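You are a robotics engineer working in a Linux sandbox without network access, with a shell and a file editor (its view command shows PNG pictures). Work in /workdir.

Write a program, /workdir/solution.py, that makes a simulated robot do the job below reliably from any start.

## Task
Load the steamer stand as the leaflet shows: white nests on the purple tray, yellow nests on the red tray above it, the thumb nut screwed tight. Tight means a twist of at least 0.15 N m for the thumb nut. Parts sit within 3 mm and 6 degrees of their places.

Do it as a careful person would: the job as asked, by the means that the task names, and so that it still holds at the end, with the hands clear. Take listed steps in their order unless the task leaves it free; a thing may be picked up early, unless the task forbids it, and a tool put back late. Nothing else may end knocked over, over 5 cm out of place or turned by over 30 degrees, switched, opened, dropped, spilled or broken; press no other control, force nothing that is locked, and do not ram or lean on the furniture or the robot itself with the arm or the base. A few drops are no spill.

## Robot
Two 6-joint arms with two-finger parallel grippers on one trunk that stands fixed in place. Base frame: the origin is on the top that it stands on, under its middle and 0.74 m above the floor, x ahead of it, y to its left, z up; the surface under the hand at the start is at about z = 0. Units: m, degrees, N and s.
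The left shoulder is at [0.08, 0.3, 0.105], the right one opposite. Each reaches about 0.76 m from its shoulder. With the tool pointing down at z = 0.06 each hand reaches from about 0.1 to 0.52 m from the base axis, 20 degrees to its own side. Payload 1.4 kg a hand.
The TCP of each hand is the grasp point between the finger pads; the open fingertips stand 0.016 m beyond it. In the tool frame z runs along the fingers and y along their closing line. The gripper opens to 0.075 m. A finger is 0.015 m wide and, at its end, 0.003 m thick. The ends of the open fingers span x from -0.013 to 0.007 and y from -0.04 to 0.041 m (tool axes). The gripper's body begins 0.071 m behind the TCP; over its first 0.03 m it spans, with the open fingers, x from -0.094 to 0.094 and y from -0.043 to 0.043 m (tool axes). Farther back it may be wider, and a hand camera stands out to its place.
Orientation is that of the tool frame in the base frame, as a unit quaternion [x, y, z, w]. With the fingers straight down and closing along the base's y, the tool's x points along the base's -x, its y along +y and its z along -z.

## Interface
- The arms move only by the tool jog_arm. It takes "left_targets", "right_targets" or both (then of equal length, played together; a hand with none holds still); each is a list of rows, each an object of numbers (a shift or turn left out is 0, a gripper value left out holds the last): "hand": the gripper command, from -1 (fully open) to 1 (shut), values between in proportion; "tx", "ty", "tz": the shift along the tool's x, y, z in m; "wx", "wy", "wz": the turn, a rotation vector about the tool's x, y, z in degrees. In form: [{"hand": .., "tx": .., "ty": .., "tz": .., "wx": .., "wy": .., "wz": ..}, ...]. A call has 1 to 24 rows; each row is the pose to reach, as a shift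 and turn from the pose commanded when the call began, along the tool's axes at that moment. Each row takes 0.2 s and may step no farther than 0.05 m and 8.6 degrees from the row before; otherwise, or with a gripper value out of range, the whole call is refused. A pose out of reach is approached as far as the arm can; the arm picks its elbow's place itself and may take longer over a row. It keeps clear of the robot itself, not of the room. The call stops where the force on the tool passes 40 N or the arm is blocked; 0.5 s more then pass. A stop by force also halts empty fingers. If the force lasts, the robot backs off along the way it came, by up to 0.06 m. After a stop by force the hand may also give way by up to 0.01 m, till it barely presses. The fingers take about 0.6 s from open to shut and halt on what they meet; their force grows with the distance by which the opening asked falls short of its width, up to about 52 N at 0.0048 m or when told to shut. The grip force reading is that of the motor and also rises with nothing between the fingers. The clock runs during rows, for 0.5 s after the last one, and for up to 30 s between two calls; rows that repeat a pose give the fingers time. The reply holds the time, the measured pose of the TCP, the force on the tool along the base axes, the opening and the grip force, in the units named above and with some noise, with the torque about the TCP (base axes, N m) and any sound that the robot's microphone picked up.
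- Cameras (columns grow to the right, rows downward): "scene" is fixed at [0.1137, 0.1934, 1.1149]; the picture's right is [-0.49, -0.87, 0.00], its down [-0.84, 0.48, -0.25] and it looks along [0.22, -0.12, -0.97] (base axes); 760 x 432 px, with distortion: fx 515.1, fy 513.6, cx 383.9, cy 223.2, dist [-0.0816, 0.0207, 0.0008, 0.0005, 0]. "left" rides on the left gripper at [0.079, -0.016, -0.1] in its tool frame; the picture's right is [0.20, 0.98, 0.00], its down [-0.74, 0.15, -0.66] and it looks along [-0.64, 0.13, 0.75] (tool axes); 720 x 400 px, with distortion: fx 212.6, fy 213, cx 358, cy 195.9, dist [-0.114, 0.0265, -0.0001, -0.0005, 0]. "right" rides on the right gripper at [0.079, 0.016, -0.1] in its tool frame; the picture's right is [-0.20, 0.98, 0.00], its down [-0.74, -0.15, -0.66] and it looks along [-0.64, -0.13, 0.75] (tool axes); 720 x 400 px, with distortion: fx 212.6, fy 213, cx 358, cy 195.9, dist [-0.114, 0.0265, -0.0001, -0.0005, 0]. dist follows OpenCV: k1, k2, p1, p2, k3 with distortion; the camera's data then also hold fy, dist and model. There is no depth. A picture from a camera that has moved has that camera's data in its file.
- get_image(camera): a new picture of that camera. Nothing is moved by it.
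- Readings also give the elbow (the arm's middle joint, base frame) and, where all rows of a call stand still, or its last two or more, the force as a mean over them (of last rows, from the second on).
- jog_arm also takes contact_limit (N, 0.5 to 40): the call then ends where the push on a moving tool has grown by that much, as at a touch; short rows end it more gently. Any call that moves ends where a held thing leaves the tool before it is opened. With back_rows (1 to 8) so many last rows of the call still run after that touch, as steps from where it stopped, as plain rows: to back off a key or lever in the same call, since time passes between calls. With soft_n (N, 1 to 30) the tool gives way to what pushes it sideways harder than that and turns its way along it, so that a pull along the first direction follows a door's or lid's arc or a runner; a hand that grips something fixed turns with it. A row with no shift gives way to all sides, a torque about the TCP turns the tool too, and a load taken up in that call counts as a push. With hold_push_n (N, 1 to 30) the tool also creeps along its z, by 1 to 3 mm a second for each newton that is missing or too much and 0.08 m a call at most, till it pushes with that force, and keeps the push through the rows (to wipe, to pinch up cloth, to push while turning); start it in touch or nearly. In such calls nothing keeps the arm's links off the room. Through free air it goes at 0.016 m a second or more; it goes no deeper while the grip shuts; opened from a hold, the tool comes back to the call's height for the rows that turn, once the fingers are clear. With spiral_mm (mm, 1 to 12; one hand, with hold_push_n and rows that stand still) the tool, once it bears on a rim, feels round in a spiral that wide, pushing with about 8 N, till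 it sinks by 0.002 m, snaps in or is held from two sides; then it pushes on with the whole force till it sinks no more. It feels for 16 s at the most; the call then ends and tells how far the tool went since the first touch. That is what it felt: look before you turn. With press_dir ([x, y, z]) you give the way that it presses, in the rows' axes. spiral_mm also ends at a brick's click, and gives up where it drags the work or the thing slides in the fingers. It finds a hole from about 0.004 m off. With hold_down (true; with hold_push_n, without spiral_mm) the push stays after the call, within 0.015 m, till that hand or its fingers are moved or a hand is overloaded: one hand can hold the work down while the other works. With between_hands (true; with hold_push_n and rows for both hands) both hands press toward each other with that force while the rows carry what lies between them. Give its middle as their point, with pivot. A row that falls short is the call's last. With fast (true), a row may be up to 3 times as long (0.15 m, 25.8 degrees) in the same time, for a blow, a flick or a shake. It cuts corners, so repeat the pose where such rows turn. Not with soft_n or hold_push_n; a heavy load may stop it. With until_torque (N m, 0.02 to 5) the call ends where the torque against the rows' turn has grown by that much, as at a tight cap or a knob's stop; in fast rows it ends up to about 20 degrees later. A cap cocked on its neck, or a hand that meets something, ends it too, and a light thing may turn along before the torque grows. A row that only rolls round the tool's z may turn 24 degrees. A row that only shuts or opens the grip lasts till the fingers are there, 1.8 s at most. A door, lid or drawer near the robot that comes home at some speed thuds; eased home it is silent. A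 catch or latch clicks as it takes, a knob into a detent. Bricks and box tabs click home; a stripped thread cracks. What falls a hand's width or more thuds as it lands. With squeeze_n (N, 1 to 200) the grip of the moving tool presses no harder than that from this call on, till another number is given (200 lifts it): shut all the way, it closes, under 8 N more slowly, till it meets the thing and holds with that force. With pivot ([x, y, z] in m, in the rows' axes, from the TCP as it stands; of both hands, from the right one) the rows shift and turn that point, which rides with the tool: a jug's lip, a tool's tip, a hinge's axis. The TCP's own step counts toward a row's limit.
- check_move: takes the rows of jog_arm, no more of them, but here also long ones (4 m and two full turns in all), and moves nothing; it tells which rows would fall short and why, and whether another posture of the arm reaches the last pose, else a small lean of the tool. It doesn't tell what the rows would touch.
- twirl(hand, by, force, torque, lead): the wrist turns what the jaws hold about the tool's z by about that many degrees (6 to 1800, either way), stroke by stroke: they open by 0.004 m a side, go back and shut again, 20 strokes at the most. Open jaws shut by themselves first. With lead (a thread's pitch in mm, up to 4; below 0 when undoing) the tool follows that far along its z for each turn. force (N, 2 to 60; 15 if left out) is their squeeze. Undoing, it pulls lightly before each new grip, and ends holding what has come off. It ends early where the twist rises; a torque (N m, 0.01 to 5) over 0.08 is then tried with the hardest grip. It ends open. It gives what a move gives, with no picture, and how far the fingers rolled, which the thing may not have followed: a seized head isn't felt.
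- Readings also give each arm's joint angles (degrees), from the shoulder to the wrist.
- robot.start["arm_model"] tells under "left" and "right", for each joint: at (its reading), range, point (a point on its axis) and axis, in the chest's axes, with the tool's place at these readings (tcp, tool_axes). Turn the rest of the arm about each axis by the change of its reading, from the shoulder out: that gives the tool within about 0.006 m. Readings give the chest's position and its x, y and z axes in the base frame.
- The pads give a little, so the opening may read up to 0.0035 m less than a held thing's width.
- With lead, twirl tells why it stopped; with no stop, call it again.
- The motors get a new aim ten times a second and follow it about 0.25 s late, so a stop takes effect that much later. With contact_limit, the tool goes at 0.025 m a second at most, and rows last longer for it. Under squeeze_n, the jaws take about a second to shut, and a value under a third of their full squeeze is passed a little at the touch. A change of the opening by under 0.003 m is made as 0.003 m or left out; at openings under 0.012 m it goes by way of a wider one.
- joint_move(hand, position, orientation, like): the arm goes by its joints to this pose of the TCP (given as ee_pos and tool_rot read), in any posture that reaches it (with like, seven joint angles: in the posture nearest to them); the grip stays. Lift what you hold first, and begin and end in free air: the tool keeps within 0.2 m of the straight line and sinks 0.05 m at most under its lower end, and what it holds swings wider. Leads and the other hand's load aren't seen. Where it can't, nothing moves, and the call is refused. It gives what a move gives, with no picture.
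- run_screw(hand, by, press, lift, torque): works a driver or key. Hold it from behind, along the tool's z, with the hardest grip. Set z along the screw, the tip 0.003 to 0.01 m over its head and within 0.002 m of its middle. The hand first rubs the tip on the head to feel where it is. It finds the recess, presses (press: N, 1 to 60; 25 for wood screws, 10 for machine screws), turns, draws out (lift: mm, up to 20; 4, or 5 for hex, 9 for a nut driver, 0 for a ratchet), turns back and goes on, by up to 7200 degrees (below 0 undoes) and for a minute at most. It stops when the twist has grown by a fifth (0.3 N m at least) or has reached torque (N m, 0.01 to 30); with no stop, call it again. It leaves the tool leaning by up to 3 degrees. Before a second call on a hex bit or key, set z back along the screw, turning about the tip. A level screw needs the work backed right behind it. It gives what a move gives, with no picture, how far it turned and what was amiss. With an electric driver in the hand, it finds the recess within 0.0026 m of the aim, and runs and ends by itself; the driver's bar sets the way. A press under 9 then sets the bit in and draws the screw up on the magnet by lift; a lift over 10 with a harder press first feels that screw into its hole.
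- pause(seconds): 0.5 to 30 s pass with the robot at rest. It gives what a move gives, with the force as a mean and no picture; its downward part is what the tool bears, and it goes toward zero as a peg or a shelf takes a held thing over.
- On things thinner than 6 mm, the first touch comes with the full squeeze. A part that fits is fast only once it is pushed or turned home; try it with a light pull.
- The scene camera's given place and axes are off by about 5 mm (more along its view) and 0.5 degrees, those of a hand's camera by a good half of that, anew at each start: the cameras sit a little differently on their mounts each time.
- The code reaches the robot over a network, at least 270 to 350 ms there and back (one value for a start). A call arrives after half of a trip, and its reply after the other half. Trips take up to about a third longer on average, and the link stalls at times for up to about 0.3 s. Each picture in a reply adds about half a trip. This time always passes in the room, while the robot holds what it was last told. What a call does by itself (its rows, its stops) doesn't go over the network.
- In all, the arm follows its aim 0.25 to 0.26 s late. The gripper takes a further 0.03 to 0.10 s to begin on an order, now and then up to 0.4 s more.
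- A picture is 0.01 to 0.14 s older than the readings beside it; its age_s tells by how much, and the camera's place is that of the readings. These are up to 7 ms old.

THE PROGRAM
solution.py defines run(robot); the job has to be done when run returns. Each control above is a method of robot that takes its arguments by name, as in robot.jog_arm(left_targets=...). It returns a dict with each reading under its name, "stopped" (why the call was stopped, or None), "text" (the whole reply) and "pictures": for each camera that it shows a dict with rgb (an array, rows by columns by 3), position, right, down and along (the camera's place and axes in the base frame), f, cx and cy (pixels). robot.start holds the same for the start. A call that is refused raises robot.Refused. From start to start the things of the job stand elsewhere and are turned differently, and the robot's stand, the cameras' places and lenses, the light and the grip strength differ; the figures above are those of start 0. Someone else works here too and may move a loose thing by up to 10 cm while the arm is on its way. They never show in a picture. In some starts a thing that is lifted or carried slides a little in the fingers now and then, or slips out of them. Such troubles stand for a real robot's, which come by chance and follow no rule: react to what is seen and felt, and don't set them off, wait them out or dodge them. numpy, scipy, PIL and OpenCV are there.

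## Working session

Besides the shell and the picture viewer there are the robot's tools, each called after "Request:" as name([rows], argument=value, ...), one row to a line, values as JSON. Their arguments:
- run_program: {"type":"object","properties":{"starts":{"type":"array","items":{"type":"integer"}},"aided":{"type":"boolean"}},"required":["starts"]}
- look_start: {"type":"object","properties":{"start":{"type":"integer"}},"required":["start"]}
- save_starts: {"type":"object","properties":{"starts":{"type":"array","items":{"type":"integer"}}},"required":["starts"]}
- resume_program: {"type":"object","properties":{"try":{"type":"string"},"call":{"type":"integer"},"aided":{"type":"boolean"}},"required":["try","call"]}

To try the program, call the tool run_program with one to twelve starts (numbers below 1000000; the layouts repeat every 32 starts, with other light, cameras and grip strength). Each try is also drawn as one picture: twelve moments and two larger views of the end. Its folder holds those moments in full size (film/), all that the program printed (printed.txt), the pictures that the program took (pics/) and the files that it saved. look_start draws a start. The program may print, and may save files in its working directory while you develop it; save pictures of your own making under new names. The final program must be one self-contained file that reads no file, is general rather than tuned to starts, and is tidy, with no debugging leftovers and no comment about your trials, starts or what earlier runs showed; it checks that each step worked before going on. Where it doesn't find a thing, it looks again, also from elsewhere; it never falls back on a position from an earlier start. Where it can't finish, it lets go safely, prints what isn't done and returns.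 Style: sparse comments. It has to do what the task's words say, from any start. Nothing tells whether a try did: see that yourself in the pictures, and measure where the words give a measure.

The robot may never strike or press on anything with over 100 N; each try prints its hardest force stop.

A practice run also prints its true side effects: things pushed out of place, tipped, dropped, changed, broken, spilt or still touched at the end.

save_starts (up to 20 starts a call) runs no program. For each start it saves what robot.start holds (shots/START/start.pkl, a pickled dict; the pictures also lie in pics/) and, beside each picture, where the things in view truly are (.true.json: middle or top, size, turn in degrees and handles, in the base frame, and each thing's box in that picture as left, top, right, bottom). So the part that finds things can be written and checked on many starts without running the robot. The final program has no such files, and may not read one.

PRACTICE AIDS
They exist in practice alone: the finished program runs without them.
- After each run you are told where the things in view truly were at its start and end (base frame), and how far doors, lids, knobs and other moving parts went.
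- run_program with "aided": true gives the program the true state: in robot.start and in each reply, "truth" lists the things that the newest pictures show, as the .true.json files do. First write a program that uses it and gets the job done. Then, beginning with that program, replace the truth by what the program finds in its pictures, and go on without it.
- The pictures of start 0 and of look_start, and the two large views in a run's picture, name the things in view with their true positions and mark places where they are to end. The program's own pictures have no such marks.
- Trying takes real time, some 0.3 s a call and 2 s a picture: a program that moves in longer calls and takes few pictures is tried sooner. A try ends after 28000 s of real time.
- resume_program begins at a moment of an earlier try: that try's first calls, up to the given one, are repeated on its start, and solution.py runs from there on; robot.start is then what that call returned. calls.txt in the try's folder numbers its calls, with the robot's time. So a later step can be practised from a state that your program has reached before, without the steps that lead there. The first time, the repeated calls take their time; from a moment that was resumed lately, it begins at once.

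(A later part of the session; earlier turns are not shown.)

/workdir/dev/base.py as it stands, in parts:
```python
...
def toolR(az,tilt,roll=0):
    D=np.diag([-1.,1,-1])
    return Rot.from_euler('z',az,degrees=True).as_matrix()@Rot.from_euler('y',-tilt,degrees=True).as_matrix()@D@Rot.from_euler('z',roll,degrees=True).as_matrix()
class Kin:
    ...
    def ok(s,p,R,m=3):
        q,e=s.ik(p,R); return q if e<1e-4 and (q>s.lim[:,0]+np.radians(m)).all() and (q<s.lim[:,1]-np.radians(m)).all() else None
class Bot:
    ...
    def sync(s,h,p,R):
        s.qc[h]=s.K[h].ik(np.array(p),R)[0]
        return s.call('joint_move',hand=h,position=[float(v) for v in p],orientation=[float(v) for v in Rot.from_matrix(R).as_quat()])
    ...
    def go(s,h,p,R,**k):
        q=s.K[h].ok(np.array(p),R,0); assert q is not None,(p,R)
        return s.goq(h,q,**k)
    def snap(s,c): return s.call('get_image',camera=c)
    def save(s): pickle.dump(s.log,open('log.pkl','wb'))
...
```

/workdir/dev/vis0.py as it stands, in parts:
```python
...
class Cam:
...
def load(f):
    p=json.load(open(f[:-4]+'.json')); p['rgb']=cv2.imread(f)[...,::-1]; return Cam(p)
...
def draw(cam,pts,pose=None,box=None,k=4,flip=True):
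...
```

View /workdir/start0/pics/000_scene.png

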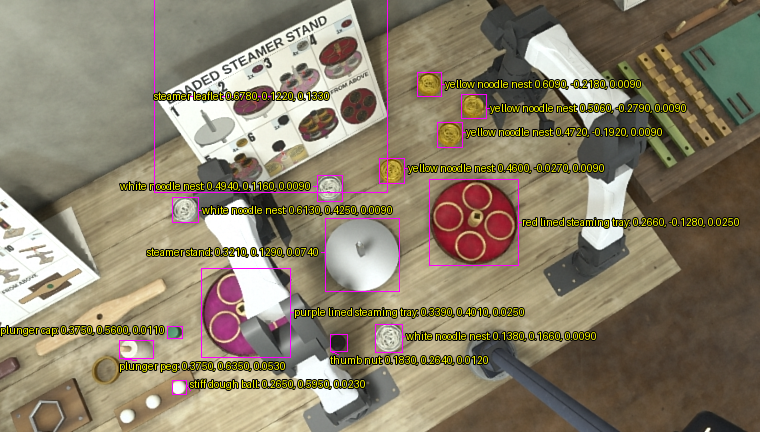

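```bash
cd /workdir; cat dev/mont.py dev/tab.py; ls runs/005_start20/pics | head -80 | tr '\n' ' '; ls runs/004_start20/pics | tr '\n' ' '; python - <<'E'
import cv2,numpy as np,glob
fs=sorted(glob.glob('runs/005_start20/pics/*.png'))
sel=[f for f in fs if any(k in f for k in ('007_','012_','020_','027_','033_','041_','044_','050_'))]
print(sel)
ims=[cv2.rotate(cv2.imread(f),cv2.ROTATE_180) for f in sel if 'scene' not in f][:8]
while len(ims)<8: ims.append(0*ims[0])
cv2.imwrite('dev/m1.png',np.vstack([np.hstack(ims[i:i+2]) for i in range(0,8,2)]))
E
```

```text
import cv2,sys,numpy as np
def mont(files,out,cols=2,scale=1.0):
    ims=[]
    for f in files:
        im=cv2.imread(f) if isinstance(f,str) else f
        if scale!=1: im=cv2.resize(im,None,fx=scale,fy=scale,interpolation=cv2.INTER_AREA if scale<1 else cv2.INTER_CUBIC)
        ims.append(im)
    h=max(i.shape[0] for i in ims); w=max(i.shape[1] for i in ims)
    rows=(len(ims)+cols-1)//cols
    M=np.zeros((rows*h,cols*w,3),np.uint8)
    for k,i in enumerate(ims):
        M[k//cols*h:k//cols*h+i.shape[0],k%cols*w:k%cols*w+i.shape[1]]=i
    cv2.imwrite(out,M)
if __name__=='__main__':
    mont(sys.argv[4:],sys.argv[1],int(sys.argv[2]),float(sys.argv[3]))
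import json,pickle,numpy as np
def truth(s):
    T=[]
    for c in ('scene','left','right'):
        for t in json.load(open(f'/workdir/shots/{s}/pics/000_{c}.true.json'))['things']:
            if not any(u['name']==t['name'] and u.get('centre')==t.get('centre') for u in T): T.append(t)
    return T
if __name__=='__main__':
  names={}
  for s in range(32):
    T=truth(s); d=pickle.load(open(f'shots/{s}/start.pkl','rb'))
    def g(n): return [(t['centre'][0],t['centre'][1],t['yaw']) for t in T if t['name'].startswith(n)]
    f=lambda L,y=False:' '.join('(%.2f,%.2f%s)'%(a,b,',%d'%c if y else '') for a,b,c in L)
    print(s,'st',f(g('steamer stand'),1),'P',f(g('purple l'),1),'R',f(g('red l'),1),'nut',f(g('thumb')),'leaf',f(g('steamer leaf'),1))
    print('    W',f(g('white n')),'Y',f(g('yellow n')), 'ee',np.round(d['left_ee_pos'],2),np.round(d['right_ee_pos'],2), 'cam',np.round(d['pictures']['scene']['position'],2),d['pictures']['scene']['f'],d['pictures']['scene']['rgb'].shape[:2], d['pictures']['left']['f'])
    for t in T: names.setdefault(t['name'],set()).add((tuple(t.get('size',())),tuple(t.get('foot_top_z',()))))
  for k,v in names.items(): print(k,v)
000_left.json 000_left.png 000_right.json 000_right.png 000_scene.json 000_scene.png 005_left.json 005_left.png 007_left.json 007_left.png 009_left.json 009_left.png 012_left.json 012_left.png 014_left.json 014_left.png 018_left.json 018_left.png 020_left.json 020_left.png 025_left.json 025_left.png 028_left.json 028_left.png 031_left.json 031_left.png 034_left.json 034_left.png 037_left.json 037_left.png 041_left.json 041_left.png 043_left.json 043_left.png 045_left.json 045_left.png 050_left.json 050_left.png 053_left.json 053_left.png 059_left.json 059_left.png 060_right.json 060_right.png 063_left.json 063_left.png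 065_left.json 065_left.png 000_left.json 000_left.png 000_right.json 000_right.png 000_scene.json 000_scene.png 003_left.json 003_left.png 006_left.json 006_left.png 008_left.json 008_left.png 010_left.json 010_left.png 013_left.json 013_left.png 015_left.json 015_left.png 017_left.json 017_left.png 020_left.json 020_left.png 023_left.json 023_left.png 026_left.json 026_left.png 030_left.json 030_left.png 035_left.json 035_left.png 036_scene.json 036_scene.png 038_left.json 038_left.png 039_scene.json 039_scene.png ['runs/005_start20/pics/007_left.png', 'runs/005_start20/pics/012_left.png', 'runs/005_start20/pics/020_left.png', 'runs/005_start20/pics/041_left.png', 'runs/005_start20/pics/050_left.png']
```

View /workdir/dev/m1.png

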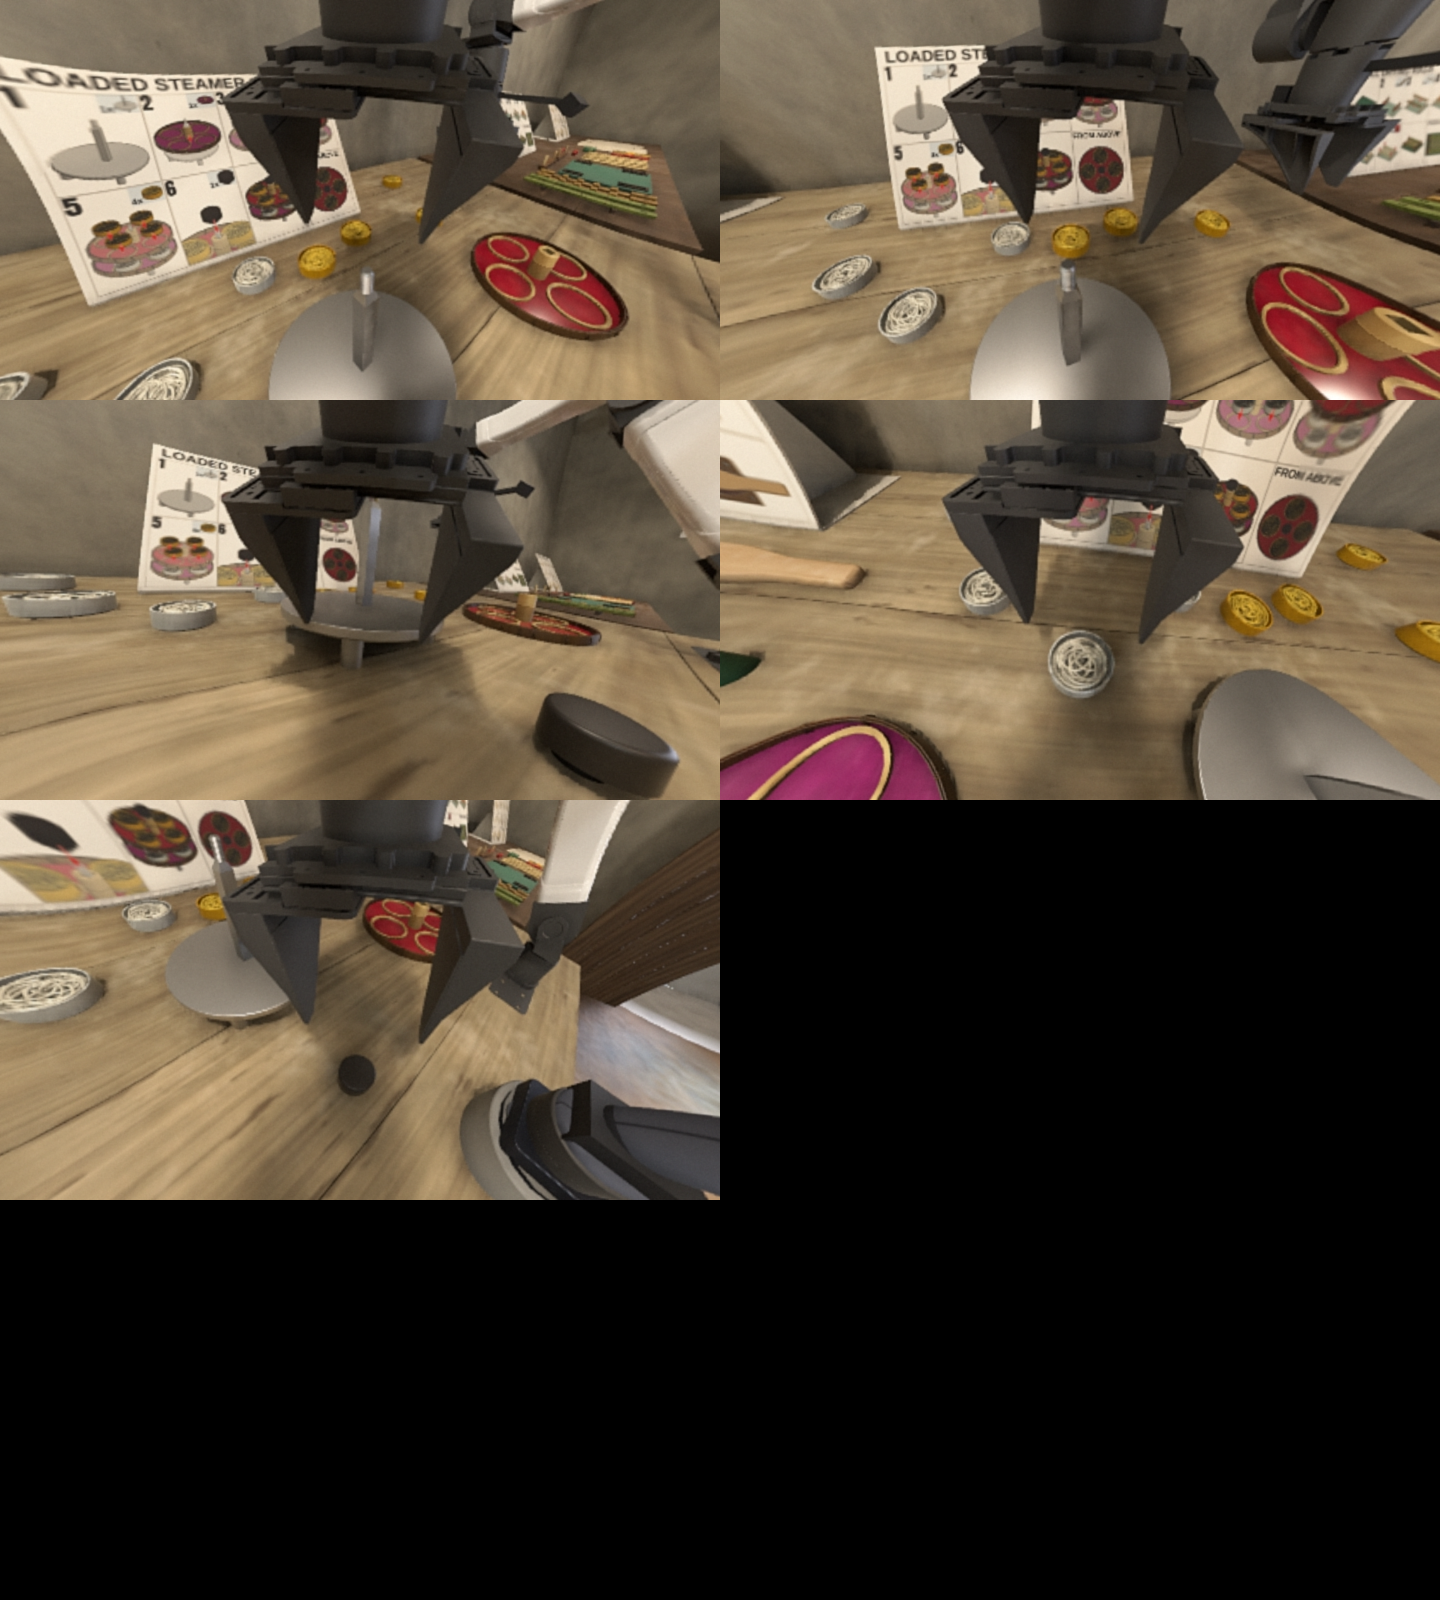

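```bash
cd /workdir; python - <<'E'
import pickle,numpy as np
d=pickle.load(open('shots/0/start.pkl','rb'))
for k,v in d['arm_model'].items():
    print(k)
    if isinstance(v,dict):
        for a,b in v.items(): print('  ',a,b)
    else: print(v)
    if k=='left': pass
p=d['pictures']['left']; print({k:v for k,v in p.items() if k!='rgb'})
print([k for k in d])
print({tuple(pickle.load(open(f'shots/{s}/start.pkl','rb'))['chest position']) for s in range(32)})
E
python dev/tab.py | cut -c1-200 | head -120
```

```text
left
   at [0.49, 25.15, 0.0, 76.84, 78.5, 89.47, 0.81]
   range [[-148.0, 173.0], [-88.0, 118.0], [0.0, 0.0], [2.0, 175.0], [-88.0, 88.0], [2.0, 178.0], [-118.0, 118.0]]
   point [[0.06, 0.3, -0.0409], [0.08, 0.2998, 0.0], [0.08, 0.2998, 0.0], [0.1922, 0.2988, 0.239], [0.4443, 0.2967, 0.2468], [0.4832, 0.2964, 0.1725], [0.4434, 0.2964, 0.1375]]
   axis [[0.0, 0.0, -1.0], [0.0086, 1.0, 0.0], [0.0, 0.0, 0.0], [0.0086, 1.0, 0.0], [0.0086, 1.0, 0.0], [0.9999, -0.0086, -0.0085], [0.0086, 0.0091, 0.9999]]
   slides [False, False, False, False, False, False, False]
   tcp [0.3982, 0.295, 0.0069]
   tool_axes [[-0.9999, -0.0057, 0.0086], [-0.0057, 0.9999, -0.009], [-0.0086, -0.0091, -0.9999]]
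right
   at [0.43, 26.0, 0.0, 73.43, 81.66, 89.39, 0.66]
   range [[-148.0, 173.0], [-88.0, 118.0], [0.0, 0.0], [2.0, 175.0], [-88.0, 88.0], [2.0, 178.0], [-118.0, 118.0]]
   point [[0.06, -0.3, -0.0409], [0.08, -0.2998, 0.0], [0.08, -0.2998, 0.0], [0.1957, -0.299, 0.2373], [0.4472, -0.2971, 0.2564], [0.4853, -0.2968, 0.1816], [0.4451, -0.2968, 0.1471]]
   axis [[0.0, 0.0, 1.0], [-0.0074, 1.0, 0.0], [0.0, 0.0, 0.0], [-0.0074, 1.0, 0.0], [-0.0074, 1.0, 0.0], [-0.9998, -0.0074, 0.019], [-0.0191, 0.0106, -0.9998]]
   slides [False, False, False, False, False, False, False]
   tcp [0.3987, -0.2952, 0.017]
   tool_axes [[-0.9998, 0.004, 0.0191], [0.0042, 0.9999, 0.0105], [-0.0191, 0.0106, -0.9998]]
{'position': array([0.3208, 0.2793, 0.2129]), 'right': array([-0.2096,  0.9778, -0.0083]), 'down': array([0.7427, 0.1648, 0.6492]), 'along': array([ 0.6361,  0.1299, -0.7606]), 'f': 212.6, 'cx': 358.0, 'cy': 195.9, 'fy': 213.0, 'dist': array([-1.14e-01,  2.65e-02, -1.00e-04, -5.00e-04,  0.00e+00]), 'model': 'radial', 'age_s': 0.047}
['stopped', 'text', 't', 'left_ee_pos', 'left_tool_rot', 'left_ft_force', 'left_moment', 'left_width', 'left_grip_force', 'left_joint angles', 'left_elbow', 'right_ee_pos', 'right_tool_rot', 'right_ft_force', 'right_moment', 'right_width', 'right_grip_force', 'right_joint angles', 'right_elbow', 'chest position', 'chest axes', 'pictures', 'arm_model']
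{(0.0001, -0.0001, 0.105), (-0.0002, 0.0, 0.105), (0.0001, 0.0001, 0.1049), (-0.0, 0.0001, 0.1051), (-0.0001, 0.0, 0.105), (0.0002, 0.0, 0.1049), (-0.0, 0.0, 0.105), (0.0001, -0.0002, 0.105), (-0.0002, -0.0001, 0.105), (0.0, 0.0001, 0.1052), (0.0, -0.0001, 0.105), (-0.0001, -0.0001, 0.105), (-0.0001, 0.0, 0.1051), (-0.0004, -0.0, 0.105), (0.0, 0.0001, 0.1049), (0.0, 0.0, 0.1051), (0.0001, -0.0001, 0.1049), (-0.0001, 0.0001, 0.1049), (0.0, -0.0001, 0.1051), (-0.0001, 0.0, 0.1052), (0.0002, 0.0, 0.1051), (-0.0001, -0.0001, 0.1051), (-0.0, 0.0001, 0.105), (0.0001, -0.0001, 0.1048), (-0.0002, -0.0001, 0.1052)}
0 st (0.32,0.13,-85) P (0.34,0.40,-82) R (0.27,-0.13,50) nut (0.18,0.26) leaf (0.68,0.12,-89)
    W (0.14,0.17) (0.49,0.12) (0.52,0.34) (0.61,0.42) Y (0.46,-0.03) (0.51,-0.28) (0.47,-0.19) (0.61,-0.22) ee [0.4  0.29 0.11] [ 0.4  -0.3   0.12] cam [0.11 0.19 1.11] 515.1 (432, 760) 212.6
1 st (0.32,0.03,3) P (0.25,0.27,178) R (0.25,-0.29,-115) nut (0.10,0.02) leaf 
    W (0.43,0.35) (0.46,0.13) (0.42,0.25) (0.54,0.33) Y (0.44,-0.14) (0.59,-0.26) (0.48,-0.27) (0.56,-0.37) ee [0.4  0.29 0.12] [ 0.4  -0.3   0.12] cam [ 0.04 -0.21  1.09] 448.0 (432, 760) 212.6
2 st (0.18,-0.02,-54) P (0.34,0.23,1) R (0.24,-0.34,-173) nut (0.21,-0.19) leaf 
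    W (0.50,-0.03) (0.35,0.03) (0.64,0.26) (0.49,0.07) Y (0.46,-0.21) (0.41,-0.12) (0.49,-0.31) (0.43,-0.50) ee [0.4  0.29 0.11] [ 0.4  -0.29  0.12] cam [0.04 0.19 1.09] 548.3 (432, 760) 212.6
3 st (0.34,0.07,-90) P (0.25,0.31,-27) R (0.24,-0.14,-173) nut (0.21,0.05) leaf (0.67,0.11,-92)
    W (0.48,0.11) (0.46,0.22) (0.47,0.35) (0.58,0.40) Y (0.51,0.02) (0.47,-0.12) (0.61,-0.20) (0.42,-0.21) ee [0.4  0.29 0.11] [ 0.4  -0.29  0.12] cam [-0.06 -0.24  1.38] 553.0 (432, 760) 212.6
4 st (0.36,0.08,138) P (0.42,0.35,25) R (0.13,-0.10,-44) nut (0.28,-0.01) leaf (0.60,-0.12,-135)
    W (0.47,-0.04) (0.57,0.08) (0.55,0.20) (0.66,0.17) Y (0.29,0.21) (0.37,-0.33) (0.33,-0.18) (0.25,-0.28) ee [0.4  0.29 0.12] [ 0.31 -0.3   0.12] cam [0.31 0.35 1.09] 387.8 (432, 760) 212.6
5 st (0.34,-0.25,-81) P (0.23,-0.02,-99) R (0.17,-0.53,118) nut (0.17,-0.27) leaf 
    W (0.48,-0.20) (0.41,-0.04) (0.51,-0.01) (0.44,0.10) Y (0.50,-0.32) (0.42,-0.44) (0.56,-0.55) (0.46,-0.61) ee [0.4  0.29 0.11] [ 0.4  -0.3   0.12] cam [0.08 0.1  1.14] 385.9 (432, 760) 212.6
6 st (0.35,-0.21,-89) P (0.20,0.04,69) R (0.23,-0.49,-75) nut (0.24,-0.33) leaf 
    W (0.48,-0.23) (0.46,-0.07) (0.39,0.05) (0.56,0.13) Y (0.42,-0.41) (0.17,-0.28) (0.44,-0.57) (0.65,-0.53) ee [0.4  0.29 0.11] [ 0.4  -0.29  0.13] cam [ 0.07 -0.16  1.16] 533.9 (432, 760) 212.6
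7 st (0.34,0.14,-91) P (0.26,0.37,-25) R (0.21,-0.09,161) nut (0.15,0.07) leaf (0.68,0.16,-90)
    W (0.49,0.30) (0.47,0.40) (0.47,0.53) (0.58,0.44) Y (0.53,0.13) (0.40,-0.04) (0.41,-0.13) (0.65,-0.15) ee [0.4  0.29 0.11] [ 0.4  -0.29  0.12] cam [0.14 0.46 1.08] 433.1 (432, 760) 212.6
8 st (0.32,-0.14,-89) P (0.23,0.11,20) R (0.27,-0.44,150) nut (0.25,-0.27) leaf 
    W (0.47,-0.01) (0.41,0.19) (0.49,0.10) (0.51,0.23) Y (0.47,-0.38) (0.49,-0.19) (0.61,-0.43) (0.58,-0.55) ee [0.4  0.29 0.11] [ 0.4  -0.3   0.12] cam [-0.2  -0.19  1.43] 553.0 (432, 760) 212.6
9 st (0.34,-0.19,-95) P (0.22,0.05,-71) R (0.22,-0.49,171) nut (0.34,-0.32) leaf 
    W (0.49,-0.18) (0.50,-0.10) (0.44,0.05) (0.64,0.05) Y (0.52,-0.28) (0.49,-0.37) (0.43,-0.51) (0.55,-0.61) ee [0.4  0.29 0.11] [ 0.4  -0.29  0.12] cam [-0.14  0.07  1.46] 553.0 (432, 760) 212.6
10 st (0.34,-0.21,-73) P (0.28,0.06,14) R (0.22,-0.57,142) nut (0.16,-0.31) leaf 
    W (0.52,-0.18) (0.51,-0.09) (0.50,0.03) (0.59,0.08) Y (0.49,-0.28) (0.45,-0.37) (0.43,-0.49) (0.51,-0.62) ee [0.4  0.29 0.11] [ 0.4  -0.3   0.12] cam [0.09 0.02 1.13] 431.9 (432, 760) 212.6
11 st (0.30,0.06,-2) P (0.28,0.33,-31) R (0.27,-0.22,-91) nut (0.52,0.04) leaf 
    W (0.44,0.10) (0.48,0.20) (0.53,0.32) (0.62,0.47) Y (0.12,0.04) (0.49,-0.07) (0.45,-0.21) (0.40,-0.41) ee [0.4  0.29 0.11] [ 0.4  -0.29  0.12] cam [0.1  0.12 1.17] 553.0 (432, 760) 212.6
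12 st (0.33,0.16,-93) P (0.28,0.41,159) R (0.24,-0.08,-81) nut (0.20,0.13) leaf (0.66,0.17,-90)
    W (0.65,0.47) (0.47,0.21) (0.47,0.44) (0.46,0.54) Y (0.16,0.22) (0.46,-0.14) (0.47,-0.00) (0.58,-0.17) ee [0.4  0.3  0.11] [ 0.4  -0.3   0.12] cam [0.12 0.25 1.1 ] 459.9 (432, 760) 212.6
13 st (0.35,-0.22,-91) P (0.22,0.05,-166) R (0.21,-0.53,-62) nut (0.22,-0.34) leaf 
    W (0.51,-0.18) (0.44,-0.07) (0.16,-0.20) (0.54,0.04) Y (0.48,-0.25) (0.40,-0.36) (0.40,-0.47) (0.54,-0.67) ee [0.4  0.29 0.11] [ 0.4  -0.29  0.12] cam [-0.13 -0.08  1.53] 553.0 (432, 760) 212.6
14 st (0.36,-0.23,-91) P (0.21,0.03,133) R (0.23,-0.50,19) nut (0.23,-0.29) leaf 
    W (0.49,-0.18) (0.50,-0.08) (0.42,0.09) (0.60,0.12) Y (0.51,-0.28) (0.63,-0.59) (0.47,-0.42) (0.43,-0.57) ee [0.4  0.29 0.12] [ 0.4  -0.29  0.12] cam [-0.03 -0.18  1.18] 548.7 (432, 760) 212.6
15 st (0.35,0.07,-89) P (0.24,0.33,99) R (0.25,-0.18,-177) nut (0.14,-0.02) leaf 
    W (0.17,0.08) (0.42,0.28) (0.53,0.25) (0.54,0.35) Y (0.50,0.05) (0.51,-0.05) (0.47,-0.20) (0.63,-0.25) ee [0.4  0.29 0.11] [ 0.4  -0.3   0.12] cam [0.07 0.09 1.12] 542.8 (432, 760) 212.6
16 st (0.32,-0.12,-81) P (0.23,0.14,75) R (0.30,-0.52,-153) nut (0.14,-0.15) leaf 
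    W (0.49,-0.05) (0.56,0.23) (0.42,0.06) (0.41,0.21) Y (0.41,-0.29) (0.26,-0.30) (0.50,-0.32) (0.55,-0.46) ee [0.4  0.29 0.11] [ 0.4  -0.3   0.12] cam [-0.03  0.29  0.96] 433.6 (432, 760) 212.6
17 st (0.27,0.21,-120) P (0.16,0.47,-86) R (0.21,-0.04,98) nut (0.10,0.12) leaf (0.63,0.25,-91)
    W (0.38,0.51) (0.46,0.38) (0.32,0.39) (0.49,0.54) Y (0.47,0.27) (0.47,0.17) (0.56,-0.10) (0.43,-0.08) ee [0.4  0.29 0.11] [ 0.4  -0.29  0.12] cam [-0.13  0.29  1.43] 553.0 (432, 760) 212.6
18 st (0.36,0.15,-94) P (0.30,0.38,67) R (0.23,-0.12,-74) nut (0.22,0.15) leaf (0.66,0.18,-92)
    W (0.50,0.21) (0.48,0.29) (0.49,0.42) (0.56,0.58) Y (0.50,0.05) (0.42,-0.20) (0.44,-0.10) (0.67,-0.13) ee [0.4  0.29 0.11] [ 0.4  -0.29  0.12] cam [0.04 0.36 1.09] 474.0 (432, 760) 212.6
19 st (0.33,0.06,-88) P (0.27,0.29,65) R (0.31,-0.27,73) nut (0.23,-0.07) leaf 
    W (0.48,0.20) (0.63,0.37) (0.50,0.31) (0.49,0.42) Y (0.47,0.09) (0.49,-0.03) (0.50,-0.13) (0.61,-0.24) ee [0.4  0.29 0.11] [ 0.4  -0.29  0.12] cam [ 0.14 -0.18  1.06] 337.1 (432, 760) 212.6
20 st (0.33,0.06,-85) P (0.25,0.38,89) R (0.27,-0.23,159) nut (0.15,0.06) leaf (0.67,0.09,-91)
    W (0.51,0.11) (0.41,0.22) (0.48,0.32) (0.64,0.41) Y (0.48,0.03) (0.51,-0.06) (0.47,-0.22) (0.65,-0.28) ee [0.4  0.29 0.11] [ 0.4  -0.29  0.12] cam [0.12 0.12 1.14] 488.1 (432, 760) 212.6
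21 st (0.21,-0.20,84) P (0.20,0.07,-121) R (0.18,-0.50,164) nut (0.32,-0.33) leaf 
    W (0.38,-0.15) (0.46,-0.04) (0.41,0.05) (0.43,0.17) Y (0.47,-0.18) (0.41,-0.40) (0.41,-0.26) ee [0.4  0.29 0.11] [ 0.4  -0.29  0.12] cam [-0.25  0.62  1.11] 553.0 (432, 760) 212.6
22 st (0.30,0.14,98) P (0.29,0.43,8) R (0.33,-0.13,176) nut (0.16,0.11) leaf (0.68,0.18,-89)
    W (0.45,0.23) (0.50,0.31) (0.51,0.41) (0.63,0.50) Y (0.45,0.15) (0.45,0.05) (0.49,-0.07) (0.63,-0.13) ee [0.4  0.29 0.12] [ 0.4  -0.3   0.12] cam [ 0.02 -0.39  0.92] 553.0 (432, 760) 212.6
23 st (0.30,-0.19,-1) P (0.28,0.01,-88) R (0.21,-0.52,-151) nut (0.17,-0.33) leaf 
    W (0.44,-0.20) (0.46,-0.09) (0.46,0.02) (0.56,0.07) Y (0.41,-0.42) (0.44,-0.31) (0.36,-0.34) (0.47,-0.63) ee [0.4  0.29 0.11] [ 0.4  -0.29  0.12] cam [0.04 0.12 1.12] 478.3 (432, 760) 212.6
24 st (0.23,-0.02,80) P (0.29,0.23,124) R (0.30,-0.35,177) nut (0.31,-0.18) leaf 
    W (0.39,0.03) (0.49,0.31) (0.51,0.15) (0.58,0.28) Y (0.39,-0.18) (0.52,-0.16) (0.59,-0.29) (0.54,-0.44) ee [0.4  0.29 0.11] [ 0.4  -0.3   0.12] cam [-0.04 -0.09  1.1 ] 496.9 (432, 760) 212.6
25 st (0.34,0.17,-87) P (0.29,0.43,-6) R (0.28,-0.14,-101) nut (0.17,0.06) leaf (0.67,0.22,-92)
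    W (0.49,0.17) (0.14,0.14) (0.47,0.38) (0.45,0.52) Y (0.50,0.29) (0.50,0.03) (0.54,-0.08) (0.58,-0.20) ee [0.4  0.29 0.11] [ 0.4  -0.29  0.12] cam [-0.24  0.01  1.43] 553.0 (432, 760) 212.6
26 st (0.33,0.06,-82) P (0.22,0.38,3) R (0.25,-0.20,-95) nut (0.12,0.04) leaf (0.67,0.10,-93)
    W (0.56,0.42) (0.50,0.22) (0.33,0.23) (0.45,0.38) Y (0.47,0.11) (0.50,-0.10) (0.50,-0.22) (0.36,-0.37) ee [0.4  0.29 0.11] [ 0.4  -0.29  0.12] cam [0.13 0.16 1.13] 418.7 (432, 760) 212.6
27 st (0.27,0.00,-100) P (0.25,0.24,-71) R (0.26,-0.37,158) nut (0.23,-0.14) leaf 
    W (0.41,0.00) (0.44,0.10) (0.43,0.21) (0.56,0.26) Y (0.36,-0.17) (0.45,-0.18) (0.49,-0.29) (0.61,-0.38) ee [0.4  0.29 0.11] [ 0.4  -0.29  0.12] cam [0.08 0.14 1.09] 478.7 (432, 760) 212.6
28 st (0.34,-0.25,-102) P (0.32,0.06,-6) R (0.23,-0.53,-50) nut (0.18,-0.30) leaf 
    W (0.47,-0.19) (0.50,-0.07) (0.57,0.05) (0.57,0.14) Y (0.51,-0.34) (0.43,-0.60) (0.42,-0.48) (0.58,-0.52) ee [0.4  0.3  0.11] [ 0.4  -0.29  0.12] cam [ 0.1  -0.04  1.13] 465.4 (432, 760) 212.6
29 st (0.35,0.07,-91) P (0.32,0.28,-6) R (0.33,-0.19,-93) nut (0.10,-0.00) leaf 
    W (0.49,0.08) (0.19,0.07) (0.51,0.19) (0.53,0.34) Y (0.48,-0.03) (0.49,-0.12) (0.51,-0.23) (0.41,-0.41) ee [0.4  0.29 0.11] [ 0.4  -0.3   0.12] cam [ 0.09 -0.31  1.09] 525.3 (432, 760) 212.6
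30 st (0.33,0.11,-88) P (0.31,0.36,-91) R (0.26,-0.21,-111) nut (0.16,0.05) leaf 
    W (0.51,0.12) (0.47,0.21) (0.48,0.34) (0.59,0.42) Y (0.47,0.02) (0.51,-0.07) (0.50,-0.15) (0.48,-0.27) ee [0.4  0.29 0.11] [ 0.4  -0.29  0.12] cam [ 0.09 -0.22  1.06] 435.2 (432, 760) 212.6
31 st (0.28,0.18,94) P (0.21,0.47,-12) R (0.31,-0.11,-122) nut (0.25,0.31) leaf (0.66,0.16,-90)
    W (0.40,0.35) (0.39,0.48) (0.49,0.32) (0.66,0.45) Y (0.42,0.13) (0.50,0.05) (0.59,-0.12) (0.64,-0.22) ee [0.4  0.29 0.11] [ 0.4  -0.29  0.12] cam [-0.16 -0.69  1.09] 553.0 (432, 760) 212.6
steamer stand {((0.16, 0.16, 0.148), (0.0, 0.148))}
purple lined steaming tray {((0.196, 0.196, 0.05), (0.0, 0.05))}
white noodle nest {((0.056, 0.056, 0.018), (0.0, 0.018))}
red lined steaming tray {((0.196, 0.196, 0.05), (0.0, 0.05))}
yellow noodle nest {((0.056, 0.056, 0.018), (0.0, 0.018))}
thumb nut {((0.034, 0.034, 0.024), (0.0, 0.024))}
plunger cap {((0.026, 0.026, 0.021), (0.0, 0.021))}
steamer leaflet {((0.42, 0.193, 0.265), (0.0, 0.265))}
stiff dough ball {((0.028, 0.028, 0.028), (0.009, 0.037))}
plunger peg {((0.036, 0.036, 0.105), (0.0, 0.105))}
pale plunger bar {((0.31, 0.052, 0.016), (0.0, 0.016))}
knurled collar {((0.058, 0.058, 0.014), (0.0, 0.014))}
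```

```bash
cd /workdir; python - <<'E'
import cv2,numpy as np,glob
fs=['runs/005_start20/pics/%s.png'%k for k in ('059_left','060_right','063_left','065_left')]
ims=[cv2.rotate(cv2.imread(f),cv2.ROTATE_180) for f in fs]
cv2.imwrite('dev/m1.png',np.vstack([np.hstack(ims[i:i+2]) for i in range(0,4,2)]))
E
ls runs/005_start20 runs/005_start20/film
```

```text
runs/005_start20:
calls.txt
film
film.png
log.pkl
pics
printed.txt
solution.py

runs/005_start20/film:
00_0s.png
01_7s.png
02_14s.png
03_25s.png
04_30s.png
05_37s.png
06_43s.png
07_48s.png
08_54s.png
09_67s.png
10_72s.png
11_77s.png
```

View /workdir/dev/m1.png

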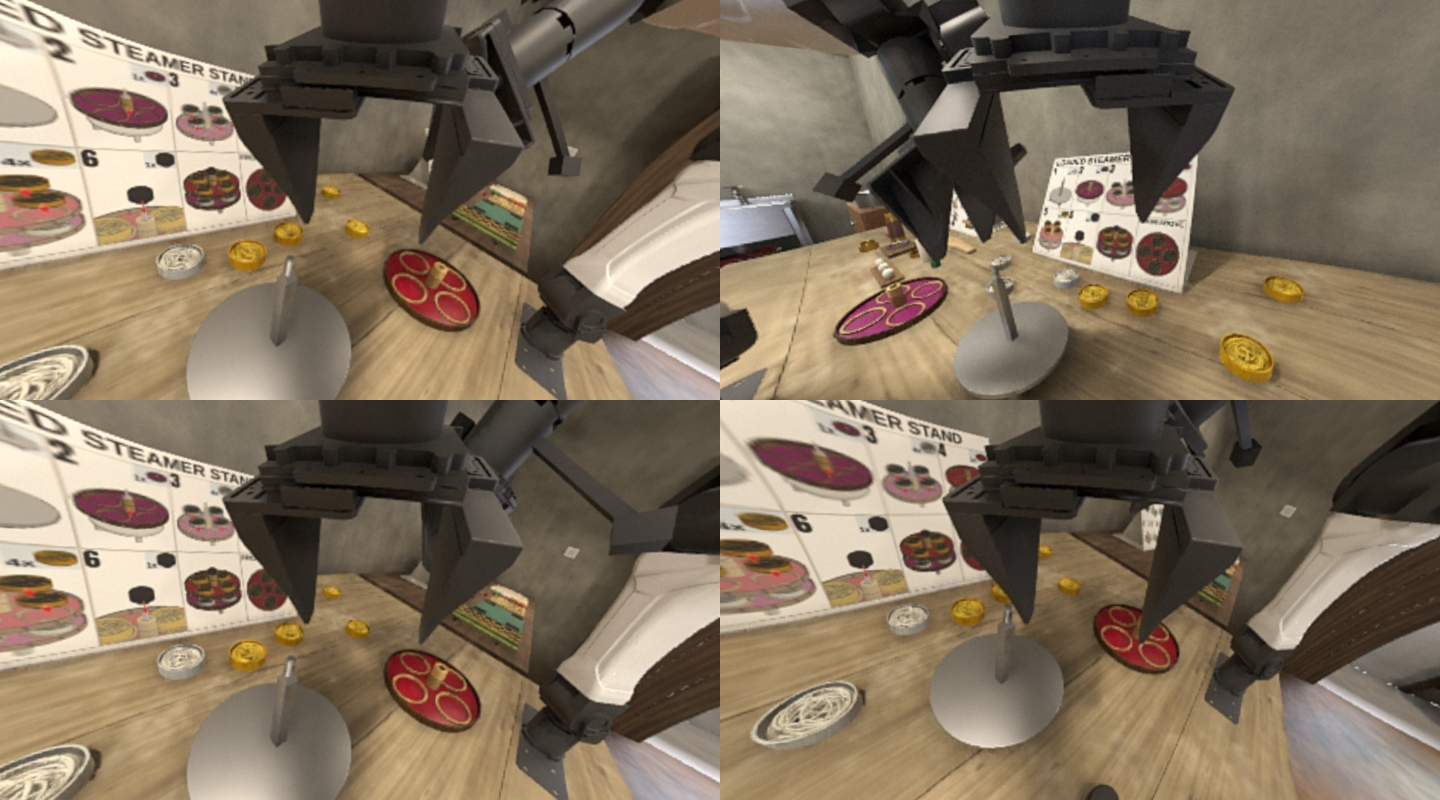

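```bash
cd /workdir
cat dev/base.py > solution.py; cat >> solution.py <<'E'
def run(robot):
    b=Bot(robot)
    b.sync('left',[.33,.3,.22],toolR(0,25)); b.sync('right',[.3,-.3,.15],toolR(0,0))
    b.go('left',[.3,.2,.27],toolR(-45,60))
    b.go('right',[.3,-.17,.14],toolR(0,0),hold=3)
    b.go('left',[.3,.0,.27],toolR(-90,65),hold=5)
    for roll,hand in ((0,-1),(0,1),(-90,1),(-90,-1),(60,-1),(-45,-1)):
        R=toolR(0,0,roll); b.go('right',np.array([.344,-.17,.14])+R[:,0]*.044,R,hold=5,hand=hand); b.snap('left')
    b.save()
E
python - <<'E'
import sys; sys.path.insert(0,'dev')
from base import *
d=pickle.load(open('shots/5/start.pkl','rb'))
K={h:Kin(d['arm_model'][h],np.array(d['chest position'])) for h in ('left','right')}
print(K['left'].ok(np.array([.3,.2,.27]),toolR(-45,60)),K['left'].ok(np.array([.3,0,.27]),toolR(-90,65)))
for roll in (0,-90,60,-45):
    R=toolR(0,0,roll); print(K['right'].ok(np.array([.344,-.17,.14])+R[:,0]*.044,R))
E
```

```text
[ 0.09 -0.6   1.95  0.87  0.98 -0.4 ] [ 0.61 -0.11  1.69  0.68  0.73 -0.54]
[0.43 0.15 1.6  1.39 1.57 0.43]
[ 0.43  0.15  1.6   1.39  1.57 -1.14]
[0.43 0.15 1.6  1.39 1.57 1.48]
[ 0.43  0.15  1.6   1.39  1.57 -0.36]
```

Request:
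run_program(starts=[25], aided=true)

```text
start 25: the program ran to its end; ended at 36 s after 17 calls; force stops 0; side effects: none; picture: runs/009_start25/film.png
truly, at the start (base frame, m): steamer stand middle [0.342, 0.169, 0.074], turned -87.0 degrees; purple lined steaming tray middle [0.287, 0.43, 0.025], turned -6.0 degrees; white noodle nest middle [0.495, 0.165, 0.009], turned -169.0 degrees; white noodle nest middle [0.144, 0.14, 0.009], turned 75.0 degrees; white noodle nest middle [0.465, 0.382, 0.009], turned 42.0 degrees; white noodle nest middle [0.445, 0.524, 0.009], turned 14.0 degrees; red lined steaming tray middle [0.278, -0.14, 0.025], turned -101.0 degrees; yellow noodle nest middle [0.503, 0.287, 0.009], turned 168.0 degrees; yellow noodle nest middle [0.503, 0.034, 0.009], turned 128.0 degrees; yellow noodle nest middle [0.541, -0.082, 0.009], turned -165.0 degrees; yellow noodle nest middle [0.577, -0.195, 0.009], turned 112.0 degrees; thumb nut middle [0.173, 0.057, 0.012], turned 132.0 degrees; steamer leaflet middle [0.666, 0.219, 0.133], turned -92.0 degrees; plunger cap middle [0.375, 0.61, 0.011], turned 90.0 degrees; stiff dough ball middle [0.265, 0.645, 0.023], turned 90.0 degrees; plunger peg middle [0.375, 0.685, 0.053], turned 90.0 degrees
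truly, at the end (base frame, m): steamer stand middle [0.342, 0.169, 0.074], turned -87.0 degrees; purple lined steaming tray middle [0.287, 0.43, 0.025], turned -6.0 degrees; white noodle nest middle [0.144, 0.14, 0.009], turned 75.0 degrees; white noodle nest middle [0.465, 0.382, 0.009], turned 42.0 degrees; white noodle nest middle [0.445, 0.524, 0.009], turned 14.0 degrees; red lined steaming tray middle [0.278, -0.14, 0.025], turned -101.0 degrees; yellow noodle nest middle [0.503, 0.287, 0.009], turned 168.0 degrees; yellow noodle nest middle [0.503, 0.034, 0.009], turned 128.0 degrees; yellow noodle nest middle [0.541, -0.082, 0.009], turned -165.0 degrees; yellow noodle nest middle [0.577, -0.195, 0.009], turned 112.0 degrees; thumb nut middle [0.173, 0.057, 0.012], turned 132.0 degrees; steamer leaflet middle [0.666, 0.219, 0.133], turned -92.0 degrees
```

```bash
cd /workdir/dev; cat > t13.py <<'E'
from vis0 import *
L=pickle.load(open('../runs/009_start25/log.pkl','rb'))
ims=[]
for i,(n,k,r,qc) in enumerate(L):
    if 'right_ee_pos' in r: last=r
    if n=='get_image':
        c=Cam(r['pictures']['left']); p=np.array(last['right_ee_pos']); R=Rot.from_quat(last['right_tool_rot']).as_matrix()
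        roll=len(ims)
        g=np.array([[x,0,z] for x in np.arange(-.1,.101,.02) for z in np.arange(-.14,.021,.02)])
        if roll in(2,3): g=g[:,[1,0,2]]
        c.rgb=(c.rgb/255)**.6*255
        ims.append(cv2.resize(draw(c,[p+g@R.T],box=np.array([220,150,520,400]),k=3),(720,600)))
cv2.imwrite('m1.png',np.vstack([np.hstack(ims[i:i+3]) for i in (0,3)]))
E
python t13.py
```

```text
(no output)
```

View /workdir/dev/m1.png

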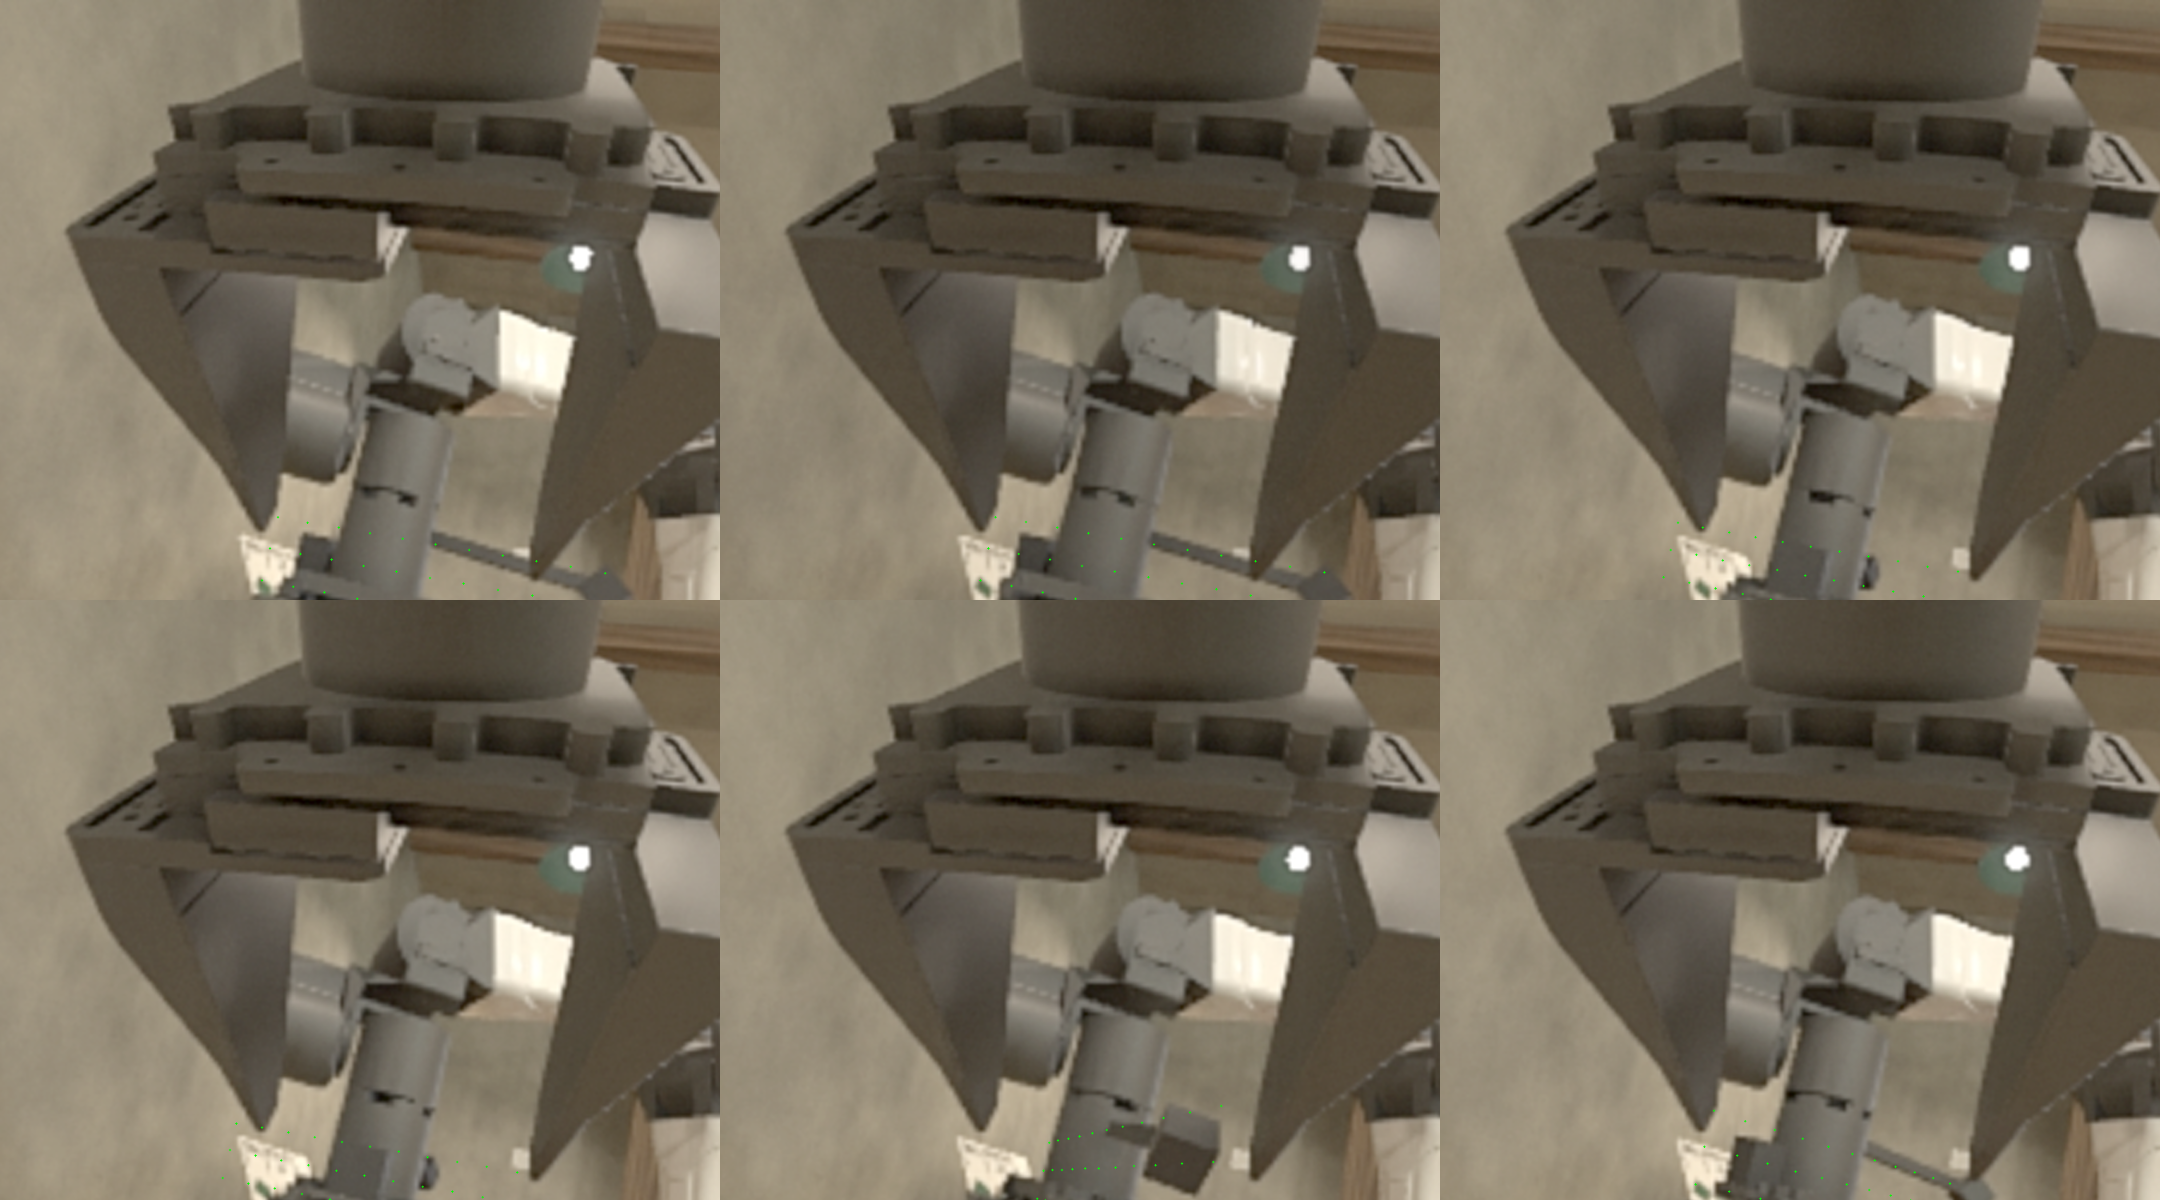

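```bash
cd /workdir/dev; sed -i 's/box=np.array(\[220,150,520,400\]),k=3),(720,600)/box=np.array([225,0,455,190]),k=3),(600,496)/' t13.py; python t13.py
```

```text
(no output)
```

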